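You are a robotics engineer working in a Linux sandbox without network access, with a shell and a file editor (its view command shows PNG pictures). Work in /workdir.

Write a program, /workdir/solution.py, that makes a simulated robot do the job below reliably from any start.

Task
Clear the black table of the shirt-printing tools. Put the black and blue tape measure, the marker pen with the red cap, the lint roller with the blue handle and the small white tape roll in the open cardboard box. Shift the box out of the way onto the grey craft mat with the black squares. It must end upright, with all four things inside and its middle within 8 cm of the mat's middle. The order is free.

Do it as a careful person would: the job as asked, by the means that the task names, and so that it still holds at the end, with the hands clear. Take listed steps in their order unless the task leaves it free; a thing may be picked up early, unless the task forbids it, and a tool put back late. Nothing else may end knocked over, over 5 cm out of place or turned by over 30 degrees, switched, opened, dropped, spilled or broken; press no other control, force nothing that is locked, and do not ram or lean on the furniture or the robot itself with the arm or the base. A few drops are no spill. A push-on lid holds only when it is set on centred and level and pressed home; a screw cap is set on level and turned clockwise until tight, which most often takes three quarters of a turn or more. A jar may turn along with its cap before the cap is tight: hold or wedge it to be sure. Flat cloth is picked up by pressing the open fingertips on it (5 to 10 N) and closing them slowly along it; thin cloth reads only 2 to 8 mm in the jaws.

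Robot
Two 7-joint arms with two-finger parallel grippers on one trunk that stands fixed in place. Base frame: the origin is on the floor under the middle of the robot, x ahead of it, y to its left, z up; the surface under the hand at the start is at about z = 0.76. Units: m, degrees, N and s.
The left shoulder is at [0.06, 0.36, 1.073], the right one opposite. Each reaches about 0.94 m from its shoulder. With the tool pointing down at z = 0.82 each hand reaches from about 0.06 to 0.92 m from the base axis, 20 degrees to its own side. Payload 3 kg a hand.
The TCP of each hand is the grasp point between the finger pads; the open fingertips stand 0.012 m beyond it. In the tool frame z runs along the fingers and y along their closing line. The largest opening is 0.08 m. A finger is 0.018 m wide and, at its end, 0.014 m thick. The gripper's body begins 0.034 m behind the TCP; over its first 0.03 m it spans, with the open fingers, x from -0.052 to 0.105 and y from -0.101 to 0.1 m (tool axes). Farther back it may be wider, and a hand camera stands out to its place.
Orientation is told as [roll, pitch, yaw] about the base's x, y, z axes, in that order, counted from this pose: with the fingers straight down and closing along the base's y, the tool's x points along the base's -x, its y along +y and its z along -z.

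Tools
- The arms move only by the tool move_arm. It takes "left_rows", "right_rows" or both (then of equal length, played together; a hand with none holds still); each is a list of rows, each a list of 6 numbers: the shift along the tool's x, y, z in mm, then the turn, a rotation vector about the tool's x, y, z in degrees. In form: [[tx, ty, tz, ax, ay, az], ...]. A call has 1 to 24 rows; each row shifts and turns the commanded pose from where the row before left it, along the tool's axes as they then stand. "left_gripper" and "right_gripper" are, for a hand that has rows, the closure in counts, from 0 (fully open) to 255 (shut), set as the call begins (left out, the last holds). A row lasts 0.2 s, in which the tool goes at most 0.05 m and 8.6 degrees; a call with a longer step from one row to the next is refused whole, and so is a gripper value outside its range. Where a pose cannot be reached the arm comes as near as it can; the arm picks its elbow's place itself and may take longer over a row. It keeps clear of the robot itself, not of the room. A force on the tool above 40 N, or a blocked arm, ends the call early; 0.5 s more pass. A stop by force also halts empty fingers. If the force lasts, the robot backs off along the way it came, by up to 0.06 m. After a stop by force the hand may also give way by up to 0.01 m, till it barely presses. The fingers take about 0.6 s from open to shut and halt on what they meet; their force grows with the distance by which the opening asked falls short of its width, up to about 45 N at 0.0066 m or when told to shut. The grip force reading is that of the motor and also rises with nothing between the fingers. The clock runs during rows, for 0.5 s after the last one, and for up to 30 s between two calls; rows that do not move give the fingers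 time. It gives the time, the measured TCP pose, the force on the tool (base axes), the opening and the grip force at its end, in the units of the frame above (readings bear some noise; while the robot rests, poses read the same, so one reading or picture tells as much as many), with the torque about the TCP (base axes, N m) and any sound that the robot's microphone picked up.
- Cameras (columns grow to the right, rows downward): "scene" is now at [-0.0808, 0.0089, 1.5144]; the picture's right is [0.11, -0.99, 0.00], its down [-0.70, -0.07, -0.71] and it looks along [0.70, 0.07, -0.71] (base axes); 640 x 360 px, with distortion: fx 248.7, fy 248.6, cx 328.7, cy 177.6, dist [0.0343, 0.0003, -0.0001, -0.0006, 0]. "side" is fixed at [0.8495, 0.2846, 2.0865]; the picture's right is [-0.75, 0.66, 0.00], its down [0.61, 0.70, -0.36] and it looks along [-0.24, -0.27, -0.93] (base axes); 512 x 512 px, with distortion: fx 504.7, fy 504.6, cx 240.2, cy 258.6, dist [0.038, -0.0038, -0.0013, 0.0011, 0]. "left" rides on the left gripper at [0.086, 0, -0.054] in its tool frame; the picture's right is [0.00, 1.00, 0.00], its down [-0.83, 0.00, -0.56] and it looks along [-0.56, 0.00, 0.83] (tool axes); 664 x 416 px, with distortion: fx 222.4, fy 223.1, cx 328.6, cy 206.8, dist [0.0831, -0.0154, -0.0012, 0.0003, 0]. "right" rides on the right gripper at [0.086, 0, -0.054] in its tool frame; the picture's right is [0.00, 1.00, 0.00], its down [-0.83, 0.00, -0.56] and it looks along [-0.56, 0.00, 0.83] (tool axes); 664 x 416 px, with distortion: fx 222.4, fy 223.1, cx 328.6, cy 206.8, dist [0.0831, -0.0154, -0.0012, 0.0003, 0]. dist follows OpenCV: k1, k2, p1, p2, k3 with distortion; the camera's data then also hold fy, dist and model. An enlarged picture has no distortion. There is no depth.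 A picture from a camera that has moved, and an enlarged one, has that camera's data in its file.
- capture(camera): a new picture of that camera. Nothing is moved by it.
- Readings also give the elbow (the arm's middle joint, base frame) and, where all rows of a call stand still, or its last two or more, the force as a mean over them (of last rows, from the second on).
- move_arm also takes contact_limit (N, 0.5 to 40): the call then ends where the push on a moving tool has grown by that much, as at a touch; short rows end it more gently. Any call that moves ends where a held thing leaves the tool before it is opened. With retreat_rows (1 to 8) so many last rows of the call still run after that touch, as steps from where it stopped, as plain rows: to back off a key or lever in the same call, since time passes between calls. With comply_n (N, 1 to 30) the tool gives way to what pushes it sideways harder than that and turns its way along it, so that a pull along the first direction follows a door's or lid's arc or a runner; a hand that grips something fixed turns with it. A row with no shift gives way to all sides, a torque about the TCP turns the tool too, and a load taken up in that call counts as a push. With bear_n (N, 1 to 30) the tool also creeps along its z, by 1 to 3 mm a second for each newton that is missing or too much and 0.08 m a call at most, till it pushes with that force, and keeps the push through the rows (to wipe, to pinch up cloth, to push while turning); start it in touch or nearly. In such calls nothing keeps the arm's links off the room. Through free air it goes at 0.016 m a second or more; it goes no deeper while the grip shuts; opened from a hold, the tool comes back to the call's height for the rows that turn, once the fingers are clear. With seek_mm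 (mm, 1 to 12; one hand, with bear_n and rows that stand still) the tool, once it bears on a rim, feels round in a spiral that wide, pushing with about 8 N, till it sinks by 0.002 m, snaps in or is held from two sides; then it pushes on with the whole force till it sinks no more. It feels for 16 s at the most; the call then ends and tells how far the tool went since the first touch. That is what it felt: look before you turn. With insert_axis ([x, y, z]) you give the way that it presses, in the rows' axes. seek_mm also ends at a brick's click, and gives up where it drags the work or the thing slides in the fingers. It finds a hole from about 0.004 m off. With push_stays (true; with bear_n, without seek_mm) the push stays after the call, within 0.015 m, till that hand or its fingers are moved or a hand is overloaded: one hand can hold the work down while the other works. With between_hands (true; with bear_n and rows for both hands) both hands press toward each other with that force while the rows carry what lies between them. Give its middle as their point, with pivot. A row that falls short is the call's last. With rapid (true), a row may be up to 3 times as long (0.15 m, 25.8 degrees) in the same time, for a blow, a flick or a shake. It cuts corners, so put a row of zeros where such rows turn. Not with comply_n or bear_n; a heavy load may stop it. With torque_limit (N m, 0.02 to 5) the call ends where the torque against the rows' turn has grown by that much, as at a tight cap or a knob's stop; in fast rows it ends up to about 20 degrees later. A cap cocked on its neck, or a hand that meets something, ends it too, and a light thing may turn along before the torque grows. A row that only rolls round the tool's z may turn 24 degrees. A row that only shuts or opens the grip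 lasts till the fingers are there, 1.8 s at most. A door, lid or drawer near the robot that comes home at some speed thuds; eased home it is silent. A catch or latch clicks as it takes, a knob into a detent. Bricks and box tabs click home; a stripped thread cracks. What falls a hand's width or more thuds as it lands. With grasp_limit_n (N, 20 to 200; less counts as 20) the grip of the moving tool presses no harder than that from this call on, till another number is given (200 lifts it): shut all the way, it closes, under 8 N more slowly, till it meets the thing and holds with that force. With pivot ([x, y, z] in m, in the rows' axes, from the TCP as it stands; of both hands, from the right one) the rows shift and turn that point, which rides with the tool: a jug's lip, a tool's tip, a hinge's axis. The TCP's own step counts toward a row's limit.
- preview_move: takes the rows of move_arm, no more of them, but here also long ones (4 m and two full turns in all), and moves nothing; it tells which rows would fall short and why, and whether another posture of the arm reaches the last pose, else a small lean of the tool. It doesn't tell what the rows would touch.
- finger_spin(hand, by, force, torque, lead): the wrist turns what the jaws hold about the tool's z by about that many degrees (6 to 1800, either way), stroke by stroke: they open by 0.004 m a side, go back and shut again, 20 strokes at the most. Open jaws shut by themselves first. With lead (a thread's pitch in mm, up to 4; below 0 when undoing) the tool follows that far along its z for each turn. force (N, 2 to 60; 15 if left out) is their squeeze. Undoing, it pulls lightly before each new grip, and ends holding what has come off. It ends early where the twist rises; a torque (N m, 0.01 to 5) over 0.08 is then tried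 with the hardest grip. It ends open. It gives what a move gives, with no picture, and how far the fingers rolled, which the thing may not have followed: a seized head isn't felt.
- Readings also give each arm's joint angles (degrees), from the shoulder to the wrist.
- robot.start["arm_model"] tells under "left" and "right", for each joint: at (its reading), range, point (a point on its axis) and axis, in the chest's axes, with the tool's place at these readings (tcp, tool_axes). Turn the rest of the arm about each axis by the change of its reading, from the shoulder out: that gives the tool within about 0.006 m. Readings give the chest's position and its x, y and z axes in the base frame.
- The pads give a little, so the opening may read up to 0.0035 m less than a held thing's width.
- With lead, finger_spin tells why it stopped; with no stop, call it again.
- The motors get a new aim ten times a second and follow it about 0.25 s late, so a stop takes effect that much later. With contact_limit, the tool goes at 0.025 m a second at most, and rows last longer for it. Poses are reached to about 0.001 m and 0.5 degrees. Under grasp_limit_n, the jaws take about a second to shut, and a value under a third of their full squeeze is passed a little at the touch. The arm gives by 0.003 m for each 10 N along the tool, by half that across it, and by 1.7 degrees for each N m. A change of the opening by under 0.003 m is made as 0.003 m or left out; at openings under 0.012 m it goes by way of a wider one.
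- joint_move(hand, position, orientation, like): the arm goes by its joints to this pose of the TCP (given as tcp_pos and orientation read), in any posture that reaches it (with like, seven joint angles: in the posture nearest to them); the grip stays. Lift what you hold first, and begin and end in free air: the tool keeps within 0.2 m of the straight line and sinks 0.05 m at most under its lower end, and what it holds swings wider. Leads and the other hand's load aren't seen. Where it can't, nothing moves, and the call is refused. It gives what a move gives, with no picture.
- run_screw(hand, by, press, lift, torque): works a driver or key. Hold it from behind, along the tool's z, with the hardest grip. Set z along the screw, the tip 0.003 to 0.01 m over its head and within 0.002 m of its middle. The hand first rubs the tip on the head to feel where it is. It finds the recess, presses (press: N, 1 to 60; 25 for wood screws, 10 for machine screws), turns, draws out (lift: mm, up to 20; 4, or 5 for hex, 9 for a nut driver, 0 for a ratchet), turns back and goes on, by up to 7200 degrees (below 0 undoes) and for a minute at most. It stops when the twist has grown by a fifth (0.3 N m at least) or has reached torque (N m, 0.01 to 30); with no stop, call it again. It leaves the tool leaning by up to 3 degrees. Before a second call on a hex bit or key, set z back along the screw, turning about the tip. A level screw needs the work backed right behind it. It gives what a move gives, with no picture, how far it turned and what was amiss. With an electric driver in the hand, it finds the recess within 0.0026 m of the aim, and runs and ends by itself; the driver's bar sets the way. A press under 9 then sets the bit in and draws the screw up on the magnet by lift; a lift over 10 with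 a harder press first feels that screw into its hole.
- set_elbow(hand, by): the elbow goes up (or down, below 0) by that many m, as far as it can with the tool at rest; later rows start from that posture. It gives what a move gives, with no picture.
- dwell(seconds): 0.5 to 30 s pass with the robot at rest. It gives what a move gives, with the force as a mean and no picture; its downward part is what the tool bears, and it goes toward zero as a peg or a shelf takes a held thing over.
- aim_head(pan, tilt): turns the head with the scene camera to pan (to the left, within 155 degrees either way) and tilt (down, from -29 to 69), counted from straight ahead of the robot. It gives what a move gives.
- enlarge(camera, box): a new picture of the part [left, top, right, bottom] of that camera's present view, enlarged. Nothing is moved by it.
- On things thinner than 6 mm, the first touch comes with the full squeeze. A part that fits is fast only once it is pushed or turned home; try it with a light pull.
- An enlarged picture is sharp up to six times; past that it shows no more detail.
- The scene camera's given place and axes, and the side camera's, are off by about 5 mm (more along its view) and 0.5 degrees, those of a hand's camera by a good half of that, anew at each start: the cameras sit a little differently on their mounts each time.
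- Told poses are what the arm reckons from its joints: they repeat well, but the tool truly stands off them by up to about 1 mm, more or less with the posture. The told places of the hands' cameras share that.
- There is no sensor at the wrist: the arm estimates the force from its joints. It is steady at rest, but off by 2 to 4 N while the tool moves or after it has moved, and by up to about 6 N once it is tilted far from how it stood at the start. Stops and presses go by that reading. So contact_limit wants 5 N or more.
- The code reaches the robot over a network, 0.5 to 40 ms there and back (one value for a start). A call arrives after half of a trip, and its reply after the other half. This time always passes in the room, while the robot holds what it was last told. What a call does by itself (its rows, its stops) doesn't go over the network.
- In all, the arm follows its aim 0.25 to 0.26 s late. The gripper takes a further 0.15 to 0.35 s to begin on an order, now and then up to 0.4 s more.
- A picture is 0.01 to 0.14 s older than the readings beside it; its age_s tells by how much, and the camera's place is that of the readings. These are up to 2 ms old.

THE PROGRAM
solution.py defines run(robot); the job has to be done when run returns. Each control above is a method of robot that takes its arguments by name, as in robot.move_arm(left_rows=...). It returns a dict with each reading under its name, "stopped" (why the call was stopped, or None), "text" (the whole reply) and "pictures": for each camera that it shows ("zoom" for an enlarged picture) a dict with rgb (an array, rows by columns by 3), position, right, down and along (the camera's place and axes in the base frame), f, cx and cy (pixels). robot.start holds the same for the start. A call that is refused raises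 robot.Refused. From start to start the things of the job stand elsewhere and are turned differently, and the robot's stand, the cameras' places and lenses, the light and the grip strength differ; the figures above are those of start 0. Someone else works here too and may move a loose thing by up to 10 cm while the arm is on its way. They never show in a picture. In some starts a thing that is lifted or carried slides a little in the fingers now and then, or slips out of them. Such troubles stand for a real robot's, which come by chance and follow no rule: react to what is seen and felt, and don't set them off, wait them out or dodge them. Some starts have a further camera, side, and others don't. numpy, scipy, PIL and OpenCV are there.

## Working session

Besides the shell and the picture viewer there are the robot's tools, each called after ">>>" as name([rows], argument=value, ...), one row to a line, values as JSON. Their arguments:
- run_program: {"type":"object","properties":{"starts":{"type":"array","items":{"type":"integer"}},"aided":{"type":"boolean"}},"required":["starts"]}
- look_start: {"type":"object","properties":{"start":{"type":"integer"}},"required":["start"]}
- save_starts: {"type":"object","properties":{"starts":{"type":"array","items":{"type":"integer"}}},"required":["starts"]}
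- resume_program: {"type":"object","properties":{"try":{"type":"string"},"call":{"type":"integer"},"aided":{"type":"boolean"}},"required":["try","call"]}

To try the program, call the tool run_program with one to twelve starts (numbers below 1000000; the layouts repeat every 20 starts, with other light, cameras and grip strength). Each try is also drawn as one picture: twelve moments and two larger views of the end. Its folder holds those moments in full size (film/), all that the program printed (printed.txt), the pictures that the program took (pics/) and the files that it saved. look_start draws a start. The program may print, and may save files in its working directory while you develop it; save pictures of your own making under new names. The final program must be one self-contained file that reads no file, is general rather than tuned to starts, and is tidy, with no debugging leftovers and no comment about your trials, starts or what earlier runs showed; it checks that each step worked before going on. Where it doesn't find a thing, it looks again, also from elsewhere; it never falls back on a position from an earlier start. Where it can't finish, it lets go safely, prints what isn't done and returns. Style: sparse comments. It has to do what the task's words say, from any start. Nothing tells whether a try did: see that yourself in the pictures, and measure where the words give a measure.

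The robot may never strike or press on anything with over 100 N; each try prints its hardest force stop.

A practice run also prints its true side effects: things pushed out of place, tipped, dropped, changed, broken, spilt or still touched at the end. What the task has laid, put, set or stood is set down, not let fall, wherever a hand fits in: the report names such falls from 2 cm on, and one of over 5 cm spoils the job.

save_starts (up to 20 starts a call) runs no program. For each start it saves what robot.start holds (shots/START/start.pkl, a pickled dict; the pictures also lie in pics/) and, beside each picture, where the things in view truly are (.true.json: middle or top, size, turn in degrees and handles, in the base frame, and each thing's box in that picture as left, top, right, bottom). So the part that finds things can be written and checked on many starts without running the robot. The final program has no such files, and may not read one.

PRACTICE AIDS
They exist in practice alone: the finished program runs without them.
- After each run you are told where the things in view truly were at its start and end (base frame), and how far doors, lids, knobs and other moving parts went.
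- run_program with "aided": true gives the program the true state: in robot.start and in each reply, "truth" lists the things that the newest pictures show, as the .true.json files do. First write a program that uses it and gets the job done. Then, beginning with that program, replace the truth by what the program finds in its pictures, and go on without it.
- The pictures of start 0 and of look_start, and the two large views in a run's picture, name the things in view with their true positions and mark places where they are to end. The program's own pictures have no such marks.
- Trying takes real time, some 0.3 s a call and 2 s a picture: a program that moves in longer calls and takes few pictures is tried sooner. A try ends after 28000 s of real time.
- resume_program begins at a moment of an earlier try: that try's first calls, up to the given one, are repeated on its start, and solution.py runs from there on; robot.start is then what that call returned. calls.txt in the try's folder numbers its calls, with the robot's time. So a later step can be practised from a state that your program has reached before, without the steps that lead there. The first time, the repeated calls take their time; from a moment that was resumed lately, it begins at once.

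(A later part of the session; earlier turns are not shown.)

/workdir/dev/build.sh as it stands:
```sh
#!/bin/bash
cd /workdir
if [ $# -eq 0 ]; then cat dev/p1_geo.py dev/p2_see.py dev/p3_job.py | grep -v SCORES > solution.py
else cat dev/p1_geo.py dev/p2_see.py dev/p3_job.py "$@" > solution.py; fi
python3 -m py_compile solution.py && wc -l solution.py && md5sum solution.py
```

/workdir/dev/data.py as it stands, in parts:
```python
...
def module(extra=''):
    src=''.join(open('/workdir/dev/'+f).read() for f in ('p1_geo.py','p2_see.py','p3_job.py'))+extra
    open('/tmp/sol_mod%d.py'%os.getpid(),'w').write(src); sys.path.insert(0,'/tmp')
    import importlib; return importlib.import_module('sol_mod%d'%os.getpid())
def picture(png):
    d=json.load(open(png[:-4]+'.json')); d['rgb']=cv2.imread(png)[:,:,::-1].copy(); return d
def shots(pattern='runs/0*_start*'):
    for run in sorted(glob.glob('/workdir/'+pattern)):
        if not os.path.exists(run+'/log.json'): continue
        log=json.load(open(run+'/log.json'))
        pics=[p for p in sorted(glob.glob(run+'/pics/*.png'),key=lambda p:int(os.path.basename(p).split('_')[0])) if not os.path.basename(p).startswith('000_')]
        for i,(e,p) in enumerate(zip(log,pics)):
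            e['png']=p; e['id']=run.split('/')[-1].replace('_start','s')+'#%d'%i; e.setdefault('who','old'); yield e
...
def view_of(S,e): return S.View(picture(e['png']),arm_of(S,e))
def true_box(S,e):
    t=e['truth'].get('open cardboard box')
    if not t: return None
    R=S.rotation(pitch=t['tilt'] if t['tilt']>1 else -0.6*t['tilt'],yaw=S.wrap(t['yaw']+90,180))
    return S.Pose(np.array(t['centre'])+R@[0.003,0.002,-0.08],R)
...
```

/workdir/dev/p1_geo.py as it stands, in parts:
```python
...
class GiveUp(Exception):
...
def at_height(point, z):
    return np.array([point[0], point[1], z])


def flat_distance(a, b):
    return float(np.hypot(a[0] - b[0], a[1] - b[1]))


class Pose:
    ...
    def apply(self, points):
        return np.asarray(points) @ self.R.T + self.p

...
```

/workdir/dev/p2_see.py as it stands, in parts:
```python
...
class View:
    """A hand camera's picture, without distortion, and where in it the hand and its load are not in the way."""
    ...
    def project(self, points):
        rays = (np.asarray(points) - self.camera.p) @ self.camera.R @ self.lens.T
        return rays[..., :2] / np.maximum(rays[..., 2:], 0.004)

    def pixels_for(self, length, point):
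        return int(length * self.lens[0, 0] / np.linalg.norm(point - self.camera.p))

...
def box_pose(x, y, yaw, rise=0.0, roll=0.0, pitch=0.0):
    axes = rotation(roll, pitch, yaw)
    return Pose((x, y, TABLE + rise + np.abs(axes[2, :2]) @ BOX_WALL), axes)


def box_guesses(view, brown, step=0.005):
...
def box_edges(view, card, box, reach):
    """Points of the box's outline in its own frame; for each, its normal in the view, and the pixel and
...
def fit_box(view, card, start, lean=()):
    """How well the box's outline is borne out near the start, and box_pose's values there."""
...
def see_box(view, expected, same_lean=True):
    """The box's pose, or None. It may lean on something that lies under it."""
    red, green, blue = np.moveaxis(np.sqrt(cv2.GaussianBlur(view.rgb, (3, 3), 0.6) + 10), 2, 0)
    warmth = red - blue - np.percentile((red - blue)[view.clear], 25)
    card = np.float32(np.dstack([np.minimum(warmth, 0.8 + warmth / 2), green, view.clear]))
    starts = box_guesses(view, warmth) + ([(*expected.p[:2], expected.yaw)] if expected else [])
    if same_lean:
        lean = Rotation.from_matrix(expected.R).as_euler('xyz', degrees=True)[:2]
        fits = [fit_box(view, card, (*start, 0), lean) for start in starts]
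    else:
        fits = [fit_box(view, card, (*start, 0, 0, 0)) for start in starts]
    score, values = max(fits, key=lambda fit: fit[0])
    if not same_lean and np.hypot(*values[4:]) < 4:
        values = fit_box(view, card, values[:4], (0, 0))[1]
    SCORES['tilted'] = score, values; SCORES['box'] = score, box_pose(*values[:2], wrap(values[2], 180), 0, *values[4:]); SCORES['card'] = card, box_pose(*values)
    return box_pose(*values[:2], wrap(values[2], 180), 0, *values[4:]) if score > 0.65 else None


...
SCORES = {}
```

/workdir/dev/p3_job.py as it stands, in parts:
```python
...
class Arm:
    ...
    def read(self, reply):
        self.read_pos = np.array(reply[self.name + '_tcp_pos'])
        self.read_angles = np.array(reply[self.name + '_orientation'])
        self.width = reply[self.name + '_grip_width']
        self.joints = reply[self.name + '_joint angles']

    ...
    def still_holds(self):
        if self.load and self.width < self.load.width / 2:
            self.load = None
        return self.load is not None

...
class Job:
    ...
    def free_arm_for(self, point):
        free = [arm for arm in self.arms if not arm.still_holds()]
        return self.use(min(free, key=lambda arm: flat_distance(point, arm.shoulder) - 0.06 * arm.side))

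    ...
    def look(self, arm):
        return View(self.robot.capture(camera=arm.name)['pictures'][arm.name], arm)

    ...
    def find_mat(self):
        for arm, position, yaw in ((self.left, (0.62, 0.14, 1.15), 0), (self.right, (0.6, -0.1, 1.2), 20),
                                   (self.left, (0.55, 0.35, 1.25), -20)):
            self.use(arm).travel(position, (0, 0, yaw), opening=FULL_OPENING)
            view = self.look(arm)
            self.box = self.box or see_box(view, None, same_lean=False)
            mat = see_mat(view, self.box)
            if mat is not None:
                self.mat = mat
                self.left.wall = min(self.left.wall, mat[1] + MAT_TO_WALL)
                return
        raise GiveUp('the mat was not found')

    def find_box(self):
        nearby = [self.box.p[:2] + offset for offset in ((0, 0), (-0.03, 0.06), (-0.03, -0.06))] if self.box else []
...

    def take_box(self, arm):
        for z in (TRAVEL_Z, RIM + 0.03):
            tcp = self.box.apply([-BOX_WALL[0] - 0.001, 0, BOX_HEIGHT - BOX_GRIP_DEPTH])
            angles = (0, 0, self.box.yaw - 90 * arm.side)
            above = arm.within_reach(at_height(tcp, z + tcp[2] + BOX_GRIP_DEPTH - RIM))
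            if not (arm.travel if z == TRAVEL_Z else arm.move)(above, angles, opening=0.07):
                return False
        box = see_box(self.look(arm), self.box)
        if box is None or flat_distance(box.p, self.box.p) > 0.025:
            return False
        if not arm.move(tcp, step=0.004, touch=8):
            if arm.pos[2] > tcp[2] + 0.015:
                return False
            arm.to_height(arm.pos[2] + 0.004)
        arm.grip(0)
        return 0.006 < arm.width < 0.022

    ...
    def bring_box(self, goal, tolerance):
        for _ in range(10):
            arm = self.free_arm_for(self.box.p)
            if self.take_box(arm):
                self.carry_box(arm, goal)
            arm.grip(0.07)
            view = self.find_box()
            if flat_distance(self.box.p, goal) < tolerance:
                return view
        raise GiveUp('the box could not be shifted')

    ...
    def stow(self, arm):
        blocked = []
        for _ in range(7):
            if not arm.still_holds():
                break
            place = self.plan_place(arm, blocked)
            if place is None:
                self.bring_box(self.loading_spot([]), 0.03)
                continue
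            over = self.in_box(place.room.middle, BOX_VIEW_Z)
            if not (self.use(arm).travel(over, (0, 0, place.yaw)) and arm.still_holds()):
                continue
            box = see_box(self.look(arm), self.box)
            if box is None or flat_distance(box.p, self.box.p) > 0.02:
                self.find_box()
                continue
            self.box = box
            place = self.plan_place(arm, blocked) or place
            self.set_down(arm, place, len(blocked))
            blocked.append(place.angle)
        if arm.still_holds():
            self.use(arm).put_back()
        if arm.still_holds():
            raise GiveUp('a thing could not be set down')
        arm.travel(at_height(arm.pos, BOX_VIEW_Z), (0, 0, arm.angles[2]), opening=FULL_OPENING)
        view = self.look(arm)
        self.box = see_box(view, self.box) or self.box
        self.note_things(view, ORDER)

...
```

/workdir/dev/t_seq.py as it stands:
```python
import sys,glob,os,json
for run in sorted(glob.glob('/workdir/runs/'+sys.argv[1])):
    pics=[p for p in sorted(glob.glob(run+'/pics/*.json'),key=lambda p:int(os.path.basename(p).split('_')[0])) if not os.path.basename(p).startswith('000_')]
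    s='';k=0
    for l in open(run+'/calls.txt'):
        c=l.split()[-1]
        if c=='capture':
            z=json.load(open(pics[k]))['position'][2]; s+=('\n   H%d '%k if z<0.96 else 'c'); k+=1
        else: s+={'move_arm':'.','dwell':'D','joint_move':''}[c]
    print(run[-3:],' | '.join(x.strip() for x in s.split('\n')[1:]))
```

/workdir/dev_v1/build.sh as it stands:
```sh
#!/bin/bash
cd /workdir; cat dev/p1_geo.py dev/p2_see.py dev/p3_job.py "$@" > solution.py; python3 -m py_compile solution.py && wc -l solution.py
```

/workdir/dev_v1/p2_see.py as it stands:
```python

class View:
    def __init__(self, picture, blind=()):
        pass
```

```bash
cd /workdir; python3 dev/t_seq.py '026_*'; cat > /tmp/v.py <<'E'
import sys; sys.path.insert(0,'/workdir/dev')
from data import *
S=module()
run='/workdir/runs/026_start211'
pics=[p for p in sorted(glob.glob(run+'/pics/*.png'),key=lambda p:int(os.path.basename(p).split('_')[0])) if not os.path.basename(p).startswith('000_')]
def view(p,width):
    d=picture(p); r,dn,al=[np.array(d[k]) for k in('right','down','along')]
    x=-0.83*dn-0.56*al; z=-0.56*dn+0.83*al; x/=np.linalg.norm(x); z/=np.linalg.norm(z)
    R=np.column_stack([x,r,z])@S.TOOL_DOWN
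    tcp=np.array(d['position'])-R@S.CAMERA_IN_HAND
    d={k:(np.array(v) if k in('position','right','down','along') else v) for k,v in d.items()}
    return S.View(d,types.SimpleNamespace(width=width,frame=S.Pose(tcp,R),load=None,camera_shift=np.zeros(3))),tcp
exp=S.box_pose(0.622,0.049,2); out=[]
for k,p in list(enumerate(pics))[26:36]:
    v,tcp=view(p,0.07); low=tcp[2]<0.97
    S.see_box(v,exp,low); card,P=S.SCORES['card']; print(k,tcp.round(3),round(S.SCORES['tilted'][0],2),np.round(S.SCORES['tilted'][1],3))
    if low and len(out)<2:
        im=np.uint8(255*(np.clip(v.rgb[:,:,::-1],0,255)/255)**0.7).copy()
        b=cv2.cvtColor(np.uint8(np.clip(card[...,0]*90+60,0,255)),cv2.COLOR_GRAY2BGR)
        pts,nrm,aims,steps=S.box_edges(v,card,P,v.pixels_for(0.005,S.at_height(P.p,S.RIM))+2)
        for a,s,q in zip(aims,steps,v.project(P.apply(pts))):
            cv2.circle(b,tuple(np.int32(a)),1,(0,255,0) if s>0.3 else (0,0,255),-1); cv2.circle(im,tuple(np.int32(q)),1,(255,0,255),-1)
        out.append(cv2.resize(np.hstack([im,b]),None,fx=0.9,fy=0.9))
cv2.imwrite('pics/m.png',np.vstack(out))
E
python3 /tmp/v.py
```

```text
210 H10 ....D..c.c.. | H13 .....c...............c.c.. | H17 .....c....D...........c.c.. | H21 .....c......D.....c..c.c.c..c..c.. | H29 ....D..c.c.. | H32 .....c....D.D.....c..c..c..c.............c..
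211 H9 .....c...............c.c.c..c.. | H15 .....c...c...c...............c.c.. | H21 .....c...........c..c.c.c.. | H27 ...c..c.. | H30 ......c....D.....c...c..c..c...c..c...c..c...c..c...c..c...c..c...c..c...c..c...c..c...c..c...c..
212 H9 .....c...............c.c.. | H13 .....c....D...........c.c.. | H17 .....c...........c..c.c.c.. | H23 .....c.........c..c..c..c.............c..
213 H10 ....D..c.c.. | H13 .....c...............c.c.. | H17 .....c...............c.c.. | H21 .....c...........c..c.c.c.. | H27 .....c....D.....c..c..c..c...............c..
214 H9 .....c...............c.c.. | H13 .....c...............c.c.. | H17 .....c...........c...c.c..c.. | H23 ......c.........c..c..c..c.............c..
215 H9 .....c....D...........c.c.. | H13 .....c...............c.c.. | H17 .....c...........c..c.c.c.. | H23 .....c....D.....c...c..c..c.............c..
216 H9 .....c...............c.c.. | H13 .....c...............c.c.. | H17 .....c...........c..c.c.c..c.....c....D.....c..c..c..c.............c..
217 H9 .....c...............c.c.. | H13 .....c...............c.c.. | H17 .....c...........c..c.c..c.. | H23 ......c.........c..c..c..c.............c..
218 H12 .....c....D...........c.c.. | H16 ......c....D...........c.c.. | H20 .....c......D.....c..c.c.c.. | H26 .....c.........c..c..c..c.......c..c.............c..
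219 H10 .....c...............c.c.. | H14 .....c....D...........c.c.. | H18 .....c...........c..c.c.c.. | H24 .....c.........c..c..c..c.............c..
26 [ 0.455 -0.341  1.009] 0.96 [0.626 0.05  3.853 0.    0.    0.   ]
27 [ 0.354 -0.319  0.875] 0.55 [ 0.63   0.046  0.341 -0.     0.     0.   ]
28 [0.478 0.049 1.085] 0.89 [ 0.625  0.054 -0.085 -0.02   0.     0.   ]
29 [ 0.448 -0.317  1.01 ] 0.94 [ 0.624  0.053  3.023 -0.     0.     0.   ]
30 [ 0.345 -0.306  0.875] 0.01 [  0.429  -0.367 -79.776  -0.      0.      0.   ]
31 [0.595 0.049 1.071] 0.88 [0.624 0.051 1.698 0.002 0.    0.   ]
32 [0.593 0.049 1.071] 1.0 [0.622 0.05  1.729 0.002 0.    0.   ]
33 [0.62  0.137 1.149] 1.0 [ 0.623  0.052  4.031 -0.011  3.208 -2.543]
34 [0.55  0.047 1.095] 0.92 [ 0.637  0.055 -0.258 -0.015  5.882 -4.847]
35 [0.524 0.042 0.96 ] 0.86 [6.220e-01 5.300e-02 3.704e+00 2.000e-03 0.000e+00 0.000e+00]
```

View /workdir/pics/m.png

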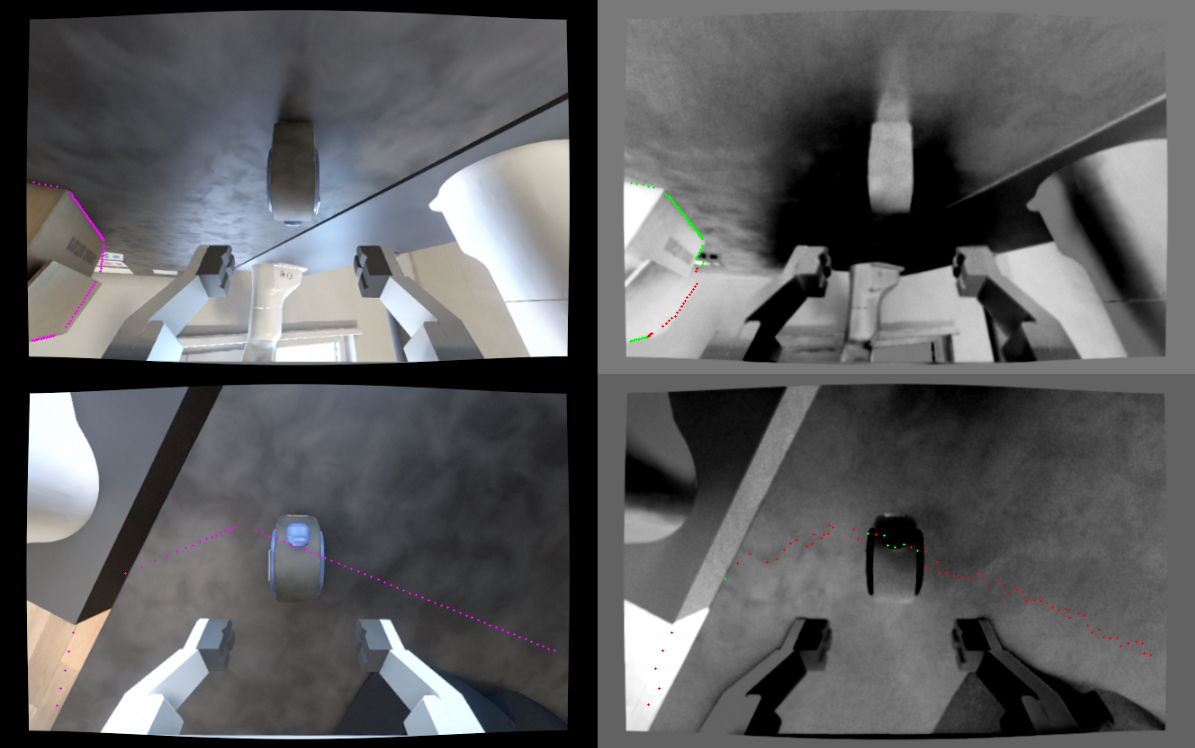

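```bash
cd /workdir; python3 - <<'E'
s=open('/tmp/v.py').read()
s=s.replace("[26:36]","[33:44]").replace("    S.see_box(v,exp,low);","    B=S.see_box(v,exp,low); exp=exp if low else (B or exp);").replace("if low and len(out)<2","if k in (34,35,36)")
open('/tmp/v.py','w').write(s)
E
python3 /tmp/v.py
```

```text
33 [0.62  0.137 1.149] 1.0 [ 0.623  0.052  4.031 -0.011  3.208 -2.543]
34 [0.55  0.047 1.095] 0.92 [ 0.637  0.055 -0.258 -0.015  5.882 -4.847]
35 [0.524 0.042 0.96 ] 0.54 [ 0.634  0.027  4.256 -0.019  5.882 -4.847]
36 [0.562 0.055 1.095] 0.94 [ 0.633  0.053  0.57  -0.01   3.867 -3.347]
37 [0.524 0.043 0.957] 0.54 [ 0.628  0.042  4.318 -0.01   3.867 -3.347]
38 [0.558 0.053 1.095] 0.98 [ 0.633  0.052  0.694 -0.009  3.733 -3.161]
39 [0.525 0.042 0.956] 0.57 [ 0.628  0.041  4.199 -0.01   3.733 -3.161]
40 [0.558 0.051 1.096] 0.91 [ 0.635  0.054  0.088 -0.013  4.89  -4.315]
41 [0.524 0.043 0.957] 0.56 [ 0.631  0.034  3.935 -0.015  4.89  -4.315]
42 [0.56  0.053 1.096] 0.93 [ 0.634  0.053  0.453 -0.011  4.28  -3.744]
43 [0.524 0.042 0.958] 0.54 [ 0.63   0.037  4.174 -0.012  4.28  -3.744]
```

View /workdir/pics/m.png

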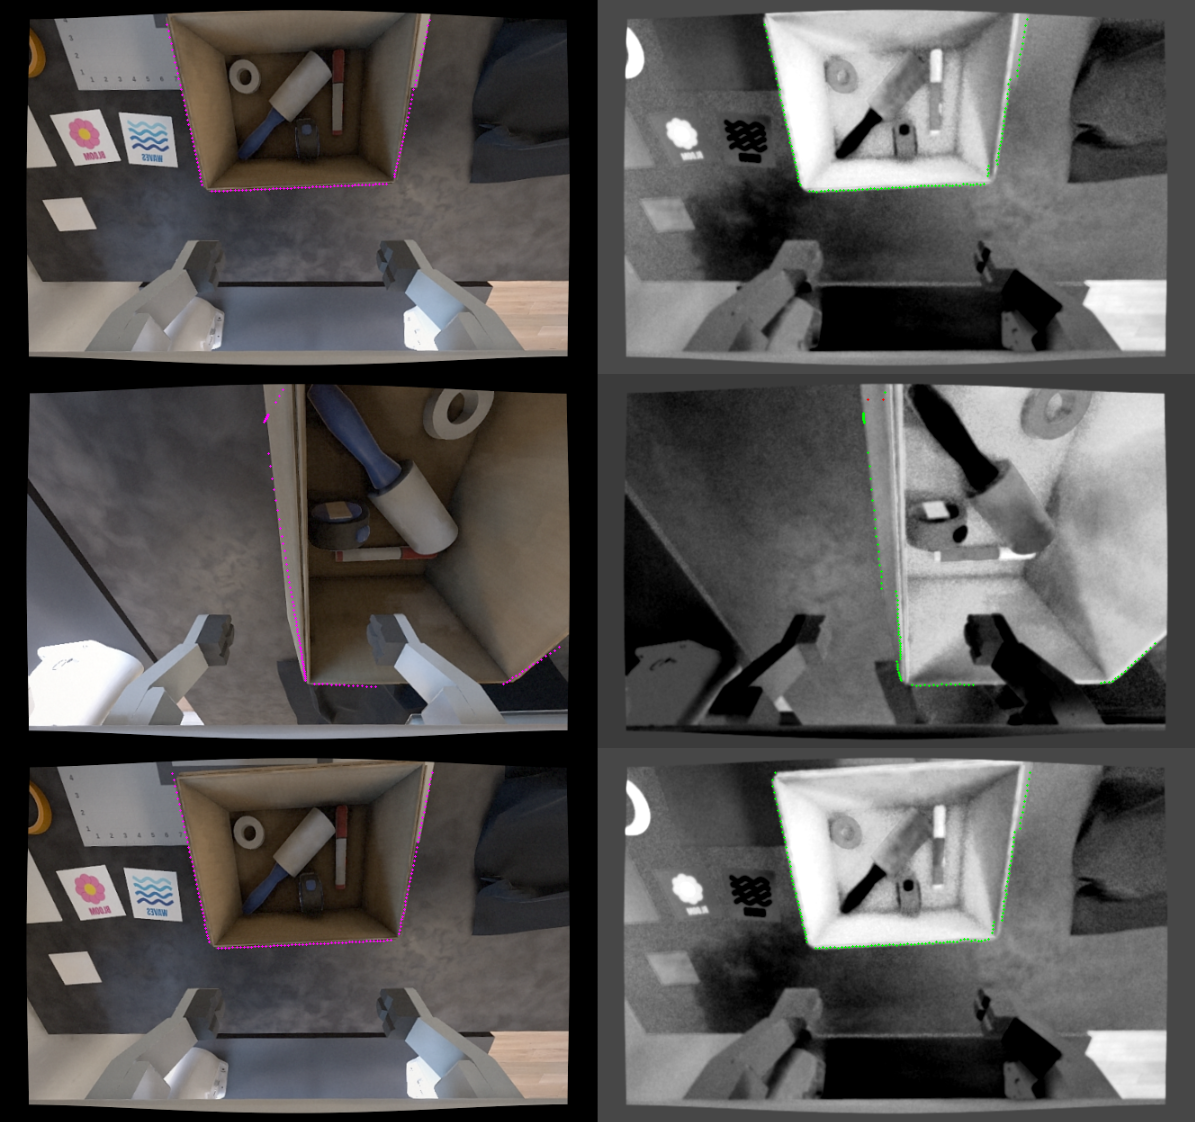

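```bash
cd /workdir; cat > dev/t_lean.py <<'E'
import sys; sys.path.insert(0,'/workdir/dev')
import os; os.environ['OMP_NUM_THREADS']=os.environ['OPENBLAS_NUM_THREADS']='1'
from data import *
import pickle,multiprocessing as mp
cv2.setNumThreads(1)
S=module()
def fits(v,exp):
    S.see_box(v,exp,False); card=S.SCORES['card'][0]
    red, green, blue = np.moveaxis(np.sqrt(cv2.GaussianBlur(v.rgb, (3, 3), 0.6) + 10), 2, 0)
    warmth = red - blue - np.percentile((red - blue)[v.clear], 25)
    starts=S.box_guesses(v,warmth)+([(*exp.p[:2],exp.yaw)] if exp else [])
    a=max((S.fit_box(v,card,(*s,0,0,0)) for s in starts),key=lambda f:f[0])
    b=max((S.fit_box(v,card,(*s,0),(0,0)) for s in starts+[a[1][:3]]),key=lambda f:f[0])
    return a,b
def one(e):
    T=true_box(S,e)
    if T is None: return None
    a,b=fits(view_of(S,e),e['box'] and S.Pose(e['box'][0],np.array(e['box'][1])))
    d=lambda f:float(np.linalg.norm((S.box_pose(*f[1][:3],0,*f[1][4:]).apply([0,0,.16])-T.apply([0,0,.16]))[:2])*1000)
    return dict(id=e['id'],tilt=e['truth']['open cardboard box']['tilt'],a=a,b=b,da=d(a),db=d(b))
if __name__=='__main__':
    L=[e for p in sys.argv[1:] for e in shots(p) if e['who'].startswith(('look_over<find_box',))]
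    with mp.Pool(2) as p: R=[r for r in p.map(one,L,chunksize=4) if r]
    pickle.dump(R,open('/tmp/lean.pkl','wb'))
E
timeout 570 python3 dev/t_lean.py 'runs/014*' 'runs/017*' 'runs/018*' 'runs/022*' 'runs/023*' 'runs/024*'; cat > /tmp/r.py <<'E'
import pickle,numpy as np
np.set_printoptions(precision=3,suppress=True,linewidth=200)
R=[r for r in pickle.load(open('/tmp/lean.pkl','rb')) if max(r['a'][0],r['b'][0])>0.65]
for lab,G in (('leaning',[r for r in R if r['tilt']>2]),('level',[r for r in R if r['tilt']<=2])):
    print(lab,len(G)); P=[0,2,10,50,90,98,100]
    for k,f in dict(truetilt=lambda r:r['tilt'],sa=lambda r:r['a'][0],sb=lambda r:r['b'][0],tilt=lambda r:np.hypot(*r['a'][1][4:]),roll=lambda r:r['a'][1][4],rise_a=lambda r:r['a'][1][3],rise_b=lambda r:r['b'][1][3],da=lambda r:r['da'],db=lambda r:r['db']).items(): print('  ',k,np.percentile([f(r) for r in G],P))
    print([(r['id'],round(r['a'][0],2),round(r['b'][0],2),np.round(r['a'][1][3:],3).tolist()) for r in G if (np.hypot(*r['a'][1][4:])<4.5 if lab=='leaning' else np.hypot(*r['a'][1][4:])>3)])
E
python3 /tmp/r.py; python3 - <<'E'
import sys; sys.path.insert(0,'/workdir/dev')
exec(open('/tmp/v.py').read().split('exp=S.box_pose')[0])
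import t_lean
for k in (34,36,38,40):
    a,b=t_lean.fits(view(pics[k],0.08)[0],S.box_pose(0.622,0.049,2)); print(k,round(a[0],2),np.round(a[1],3),round(b[0],2),np.round(b[1],3))
E
```

```text
leaning 46
   truetilt [3. 3. 4. 5. 6. 6. 6.]
   sa [0.925 0.95  0.962 0.983 0.992 1.    1.   ]
   sb [0.707 0.722 0.737 0.843 0.975 0.985 0.992]
   tilt [2.871 3.016 3.562 5.068 6.394 6.693 6.836]
   roll [-0.314 -0.2   -0.     2.822  4.612  5.386  5.487]
   rise_a [-0.009 -0.008 -0.005 -0.001  0.004  0.006  0.006]
   rise_b [0.001 0.002 0.004 0.01  0.014 0.017 0.017]
   da [ 0.267  0.406  1.423  5.628 10.621 12.8   13.894]
   db [ 0.904  0.922  2.072  5.757 10.132 16.535 37.182]
[('014s20#1', np.float64(0.97), np.float64(0.96), [0.0, 3.342, 0.917]), ('014s29#1', np.float64(0.99), np.float64(0.84), [0.004, 4.074, -0.569]), ('014s31#1', np.float64(0.99), np.float64(0.85), [-0.008, 4.426, -0.262]), ('014s36#1', np.float64(0.99), np.float64(0.84), [-0.007, 4.46, -0.158]), ('017s40#1', np.float64(0.98), np.float64(0.95), [0.006, 3.431, 1.023]), ('017s49#1', np.float64(0.92), np.float64(0.86), [0.003, 4.391, -0.198]), ('018s54#1', np.float64(0.99), np.float64(0.91), [0.001, 2.363, 3.645]), ('018s56#5', np.float64(0.98), np.float64(0.88), [0.003, 3.761, 0.198]), ('018s56#6', np.float64(0.97), np.float64(0.96), [0.005, 2.866, 0.177]), ('018s57#1', np.float64(0.96), np.float64(0.97), [-0.004, 4.3, 0.0]), ('018s60#1', np.float64(0.96), np.float64(0.89), [0.001, 3.948, 1.576]), ('022s74#1', np.float64(0.95), np.float64(0.94), [-0.003, -0.0, 3.032]), ('022s76#1', np.float64(0.99), np.float64(0.84), [-0.003, 4.336, -0.138]), ('022s77#1', np.float64(1.0), np.float64(0.87), [-0.001, 3.733, 0.197]), ('022s77#2', np.float64(0.99), np.float64(0.98), [-0.0, 3.641, 0.367]), ('023s80#1', np.float64(0.97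), np.float64(0.97), [-0.004, 3.344, 1.174]), ('024s97#1', np.float64(0.98), np.float64(0.98), [-0.0, 3.504, 0.065])]
level 317
   truetilt [0. 0. 0. 1. 1. 1. 1.]
   sa [0.87  0.912 0.967 1.    1.    1.    1.   ]
   sb [0.878 0.918 0.962 1.    1.    1.    1.   ]
   tilt [0.003 0.053 0.244 0.785 1.404 1.835 3.663]
   roll [-1.716 -0.904 -0.318  0.416  1.198  1.645  2.982]
   rise_a [-0.013 -0.007 -0.005 -0.     0.002  0.005  0.007]
   rise_b [-0.007 -0.006 -0.003  0.001  0.005  0.008  0.009]
   da [0.102 0.232 0.588 1.742 4.435 5.939 7.131]
   db [0.138 0.242 0.54  1.529 4.289 6.176 8.33 ]
[('014s31#5', np.float64(1.0), np.float64(0.98), [-0.013, 2.982, -2.128]), ('014s31#41', np.float64(0.99), np.float64(0.99), [-0.012, 1.725, -2.531])]
34 0.92 [ 0.637  0.056 -0.396 -0.016  6.126 -5.101] 0.97 [6.250e-01 4.700e-02 2.318e+00 1.000e-03 0.000e+00 0.000e+00]
36 0.89 [ 0.63   0.047  1.884 -0.004 -0.    -2.781] 0.92 [6.240e-01 4.700e-02 2.376e+00 1.000e-03 0.000e+00 0.000e+00]
38 0.97 [ 0.633  0.052  0.72  -0.009  3.681 -3.206] 0.89 [6.260e-01 4.600e-02 2.244e+00 2.000e-03 0.000e+00 0.000e+00]
40 0.91 [ 0.635  0.054  0.114 -0.013  4.867 -4.303] 0.94 [6.240e-01 4.700e-02 2.639e+00 1.000e-03 0.000e+00 0.000e+00]
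```

```bash
cd /workdir; python3 - <<'E'
def sub(f,a,b):
    s=open(f).read(); assert s.count(a)==1,(f,a,s.count(a)); open(f,'w').write(s.replace(a,b))
f='dev/p2_see.py'
sub(f,"""        fits = [fit_box(view, card, (*start, 0), lean) for start in starts]
    else:
        fits = [fit_box(view, card, (*start, 0, 0, 0)) for start in starts]
    score, values = max(fits, key=lambda fit: fit[0])
    if not same_lean and np.hypot(*values[4:]) < 4:
        values = fit_box(view, card, values[:4], (0, 0))[1]
""","""        score, values = max(fit_box(view, card, (*start, 0), lean) for start in starts)
    else:
        score, values = max(fit_box(view, card, (*start, 0, 0, 0)) for start in starts)
        level = max(fit_box(view, card, (*start, 0), (0, 0)) for start in starts + [values[:3]])
        if level[0] > score - 0.1:
            values = level[1]
""")
f='dev/p3_job.py'
sub(f,"    def take_box(self, arm):\n","    def take_box(self, arm, by_touch):\n")
sub(f,"""        box = see_box(self.look(arm), self.box)
        if box is None or flat_distance(box.p, self.box.p) > 0.025:
            return False
""","""        box = self.box if by_touch else see_box(self.look(arm), self.box)
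        if box is None or flat_distance(box.p, self.box.p) > 0.025:
            return False
""")
sub(f,"""        for _ in range(10):
            arm = self.free_arm_for(self.box.p)
            if self.take_box(arm):
""","""        for tries in range(10):
            arm = self.free_arm_for(self.box.p)
            if self.take_box(arm, by_touch=tries > 1):
""")
sub(f,"            if flat_distance(self.box.p, goal) < tolerance:\n","            if flat_distance(self.box.p, goal) < (tolerance if tries < 3 else 0.055):\n")
sub(f,"""        for _ in range(7):
            if not arm.still_holds():
""","""        for tries in range(7):
            if not arm.still_holds():
""")
sub(f,"""            box = see_box(self.look(arm), self.box)
            if box is None or flat_distance(box.p, self.box.p) > 0.02:
""","""            box = see_box(self.look(arm), self.box) or (self.box if tries > 1 else None)
            if box is None or flat_distance(box.p, self.box.p) > 0.02:
""")
sub(f,"""                return
        raise GiveUp('the mat was not found')
""","""                return
        if self.mat is None:
            raise GiveUp('the mat was not found')
""")
E
timeout 570 python3 dev/t_box2.py 1 'runs/023*' 'runs/018*' 'runs/024*' | grep -A1 "^look_over\|^find_mat"; python3 - <<'E'
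import pickle
R=pickle.load(open('/tmp/box2.pkl','rb'))
for r in R:
    s,d,y=r['now']
    if r['who'] in('look_over','find_mat') and s>0.65 and (d>10 or y>2.5): print(r['id'],r['who'],round(s,2),round(d),round(y,1))
E
python3 /tmp/v.py
```

```text
find_mat 73
   now      ok 66 false 2 score [0.81 0.89 0.92 0.99] d [2.11 5.21 9.45] yaw 1.3
look_over 198
   now      ok 189 false 0 score [0.   0.91 0.96 1.  ] d [1.6  4.21 7.11] yaw 0.7
023s85#0 find_mat 0.69 61 0.4
018s54#0 find_mat 0.67 59 0.2
33 [0.62  0.137 1.149] 1.0 [ 0.619  0.048  2.333 -0.     0.     0.   ]
34 [0.55  0.047 1.095] 0.92 [6.250e-01 4.700e-02 2.325e+00 1.000e-03 0.000e+00 0.000e+00]
35 [0.524 0.042 0.96 ] 0.86 [6.220e-01 5.300e-02 3.704e+00 2.000e-03 0.000e+00 0.000e+00]
36 [0.562 0.055 1.095] 0.89 [6.240e-01 4.700e-02 2.379e+00 1.000e-03 0.000e+00 0.000e+00]
37 [0.524 0.043 0.957] 0.86 [6.220e-01 5.500e-02 3.728e+00 2.000e-03 0.000e+00 0.000e+00]
38 [0.558 0.053 1.095] 0.98 [6.260e-01 4.600e-02 2.241e+00 2.000e-03 0.000e+00 0.000e+00]
39 [0.525 0.042 0.956] 0.9 [6.220e-01 5.400e-02 4.061e+00 2.000e-03 0.000e+00 0.000e+00]
40 [0.558 0.051 1.096] 0.91 [6.250e-01 4.700e-02 2.604e+00 1.000e-03 0.000e+00 0.000e+00]
41 [0.524 0.043 0.957] 0.86 [6.220e-01 5.400e-02 3.635e+00 2.000e-03 0.000e+00 0.000e+00]
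42 [0.56  0.053 1.096] 0.93 [0.625 0.047 2.539 0.    0.    0.   ]
43 [0.524 0.042 0.958] 0.85 [6.220e-01 5.400e-02 3.795e+00 2.000e-03 0.000e+00 0.000e+00]
```

```bash
cd /workdir; bash dev/build.sh dev/hook_log.py
```

```text
1233 solution.py
4cbd8d6da10d3b4a7509e3c7d1fd1b8b  solution.py
```

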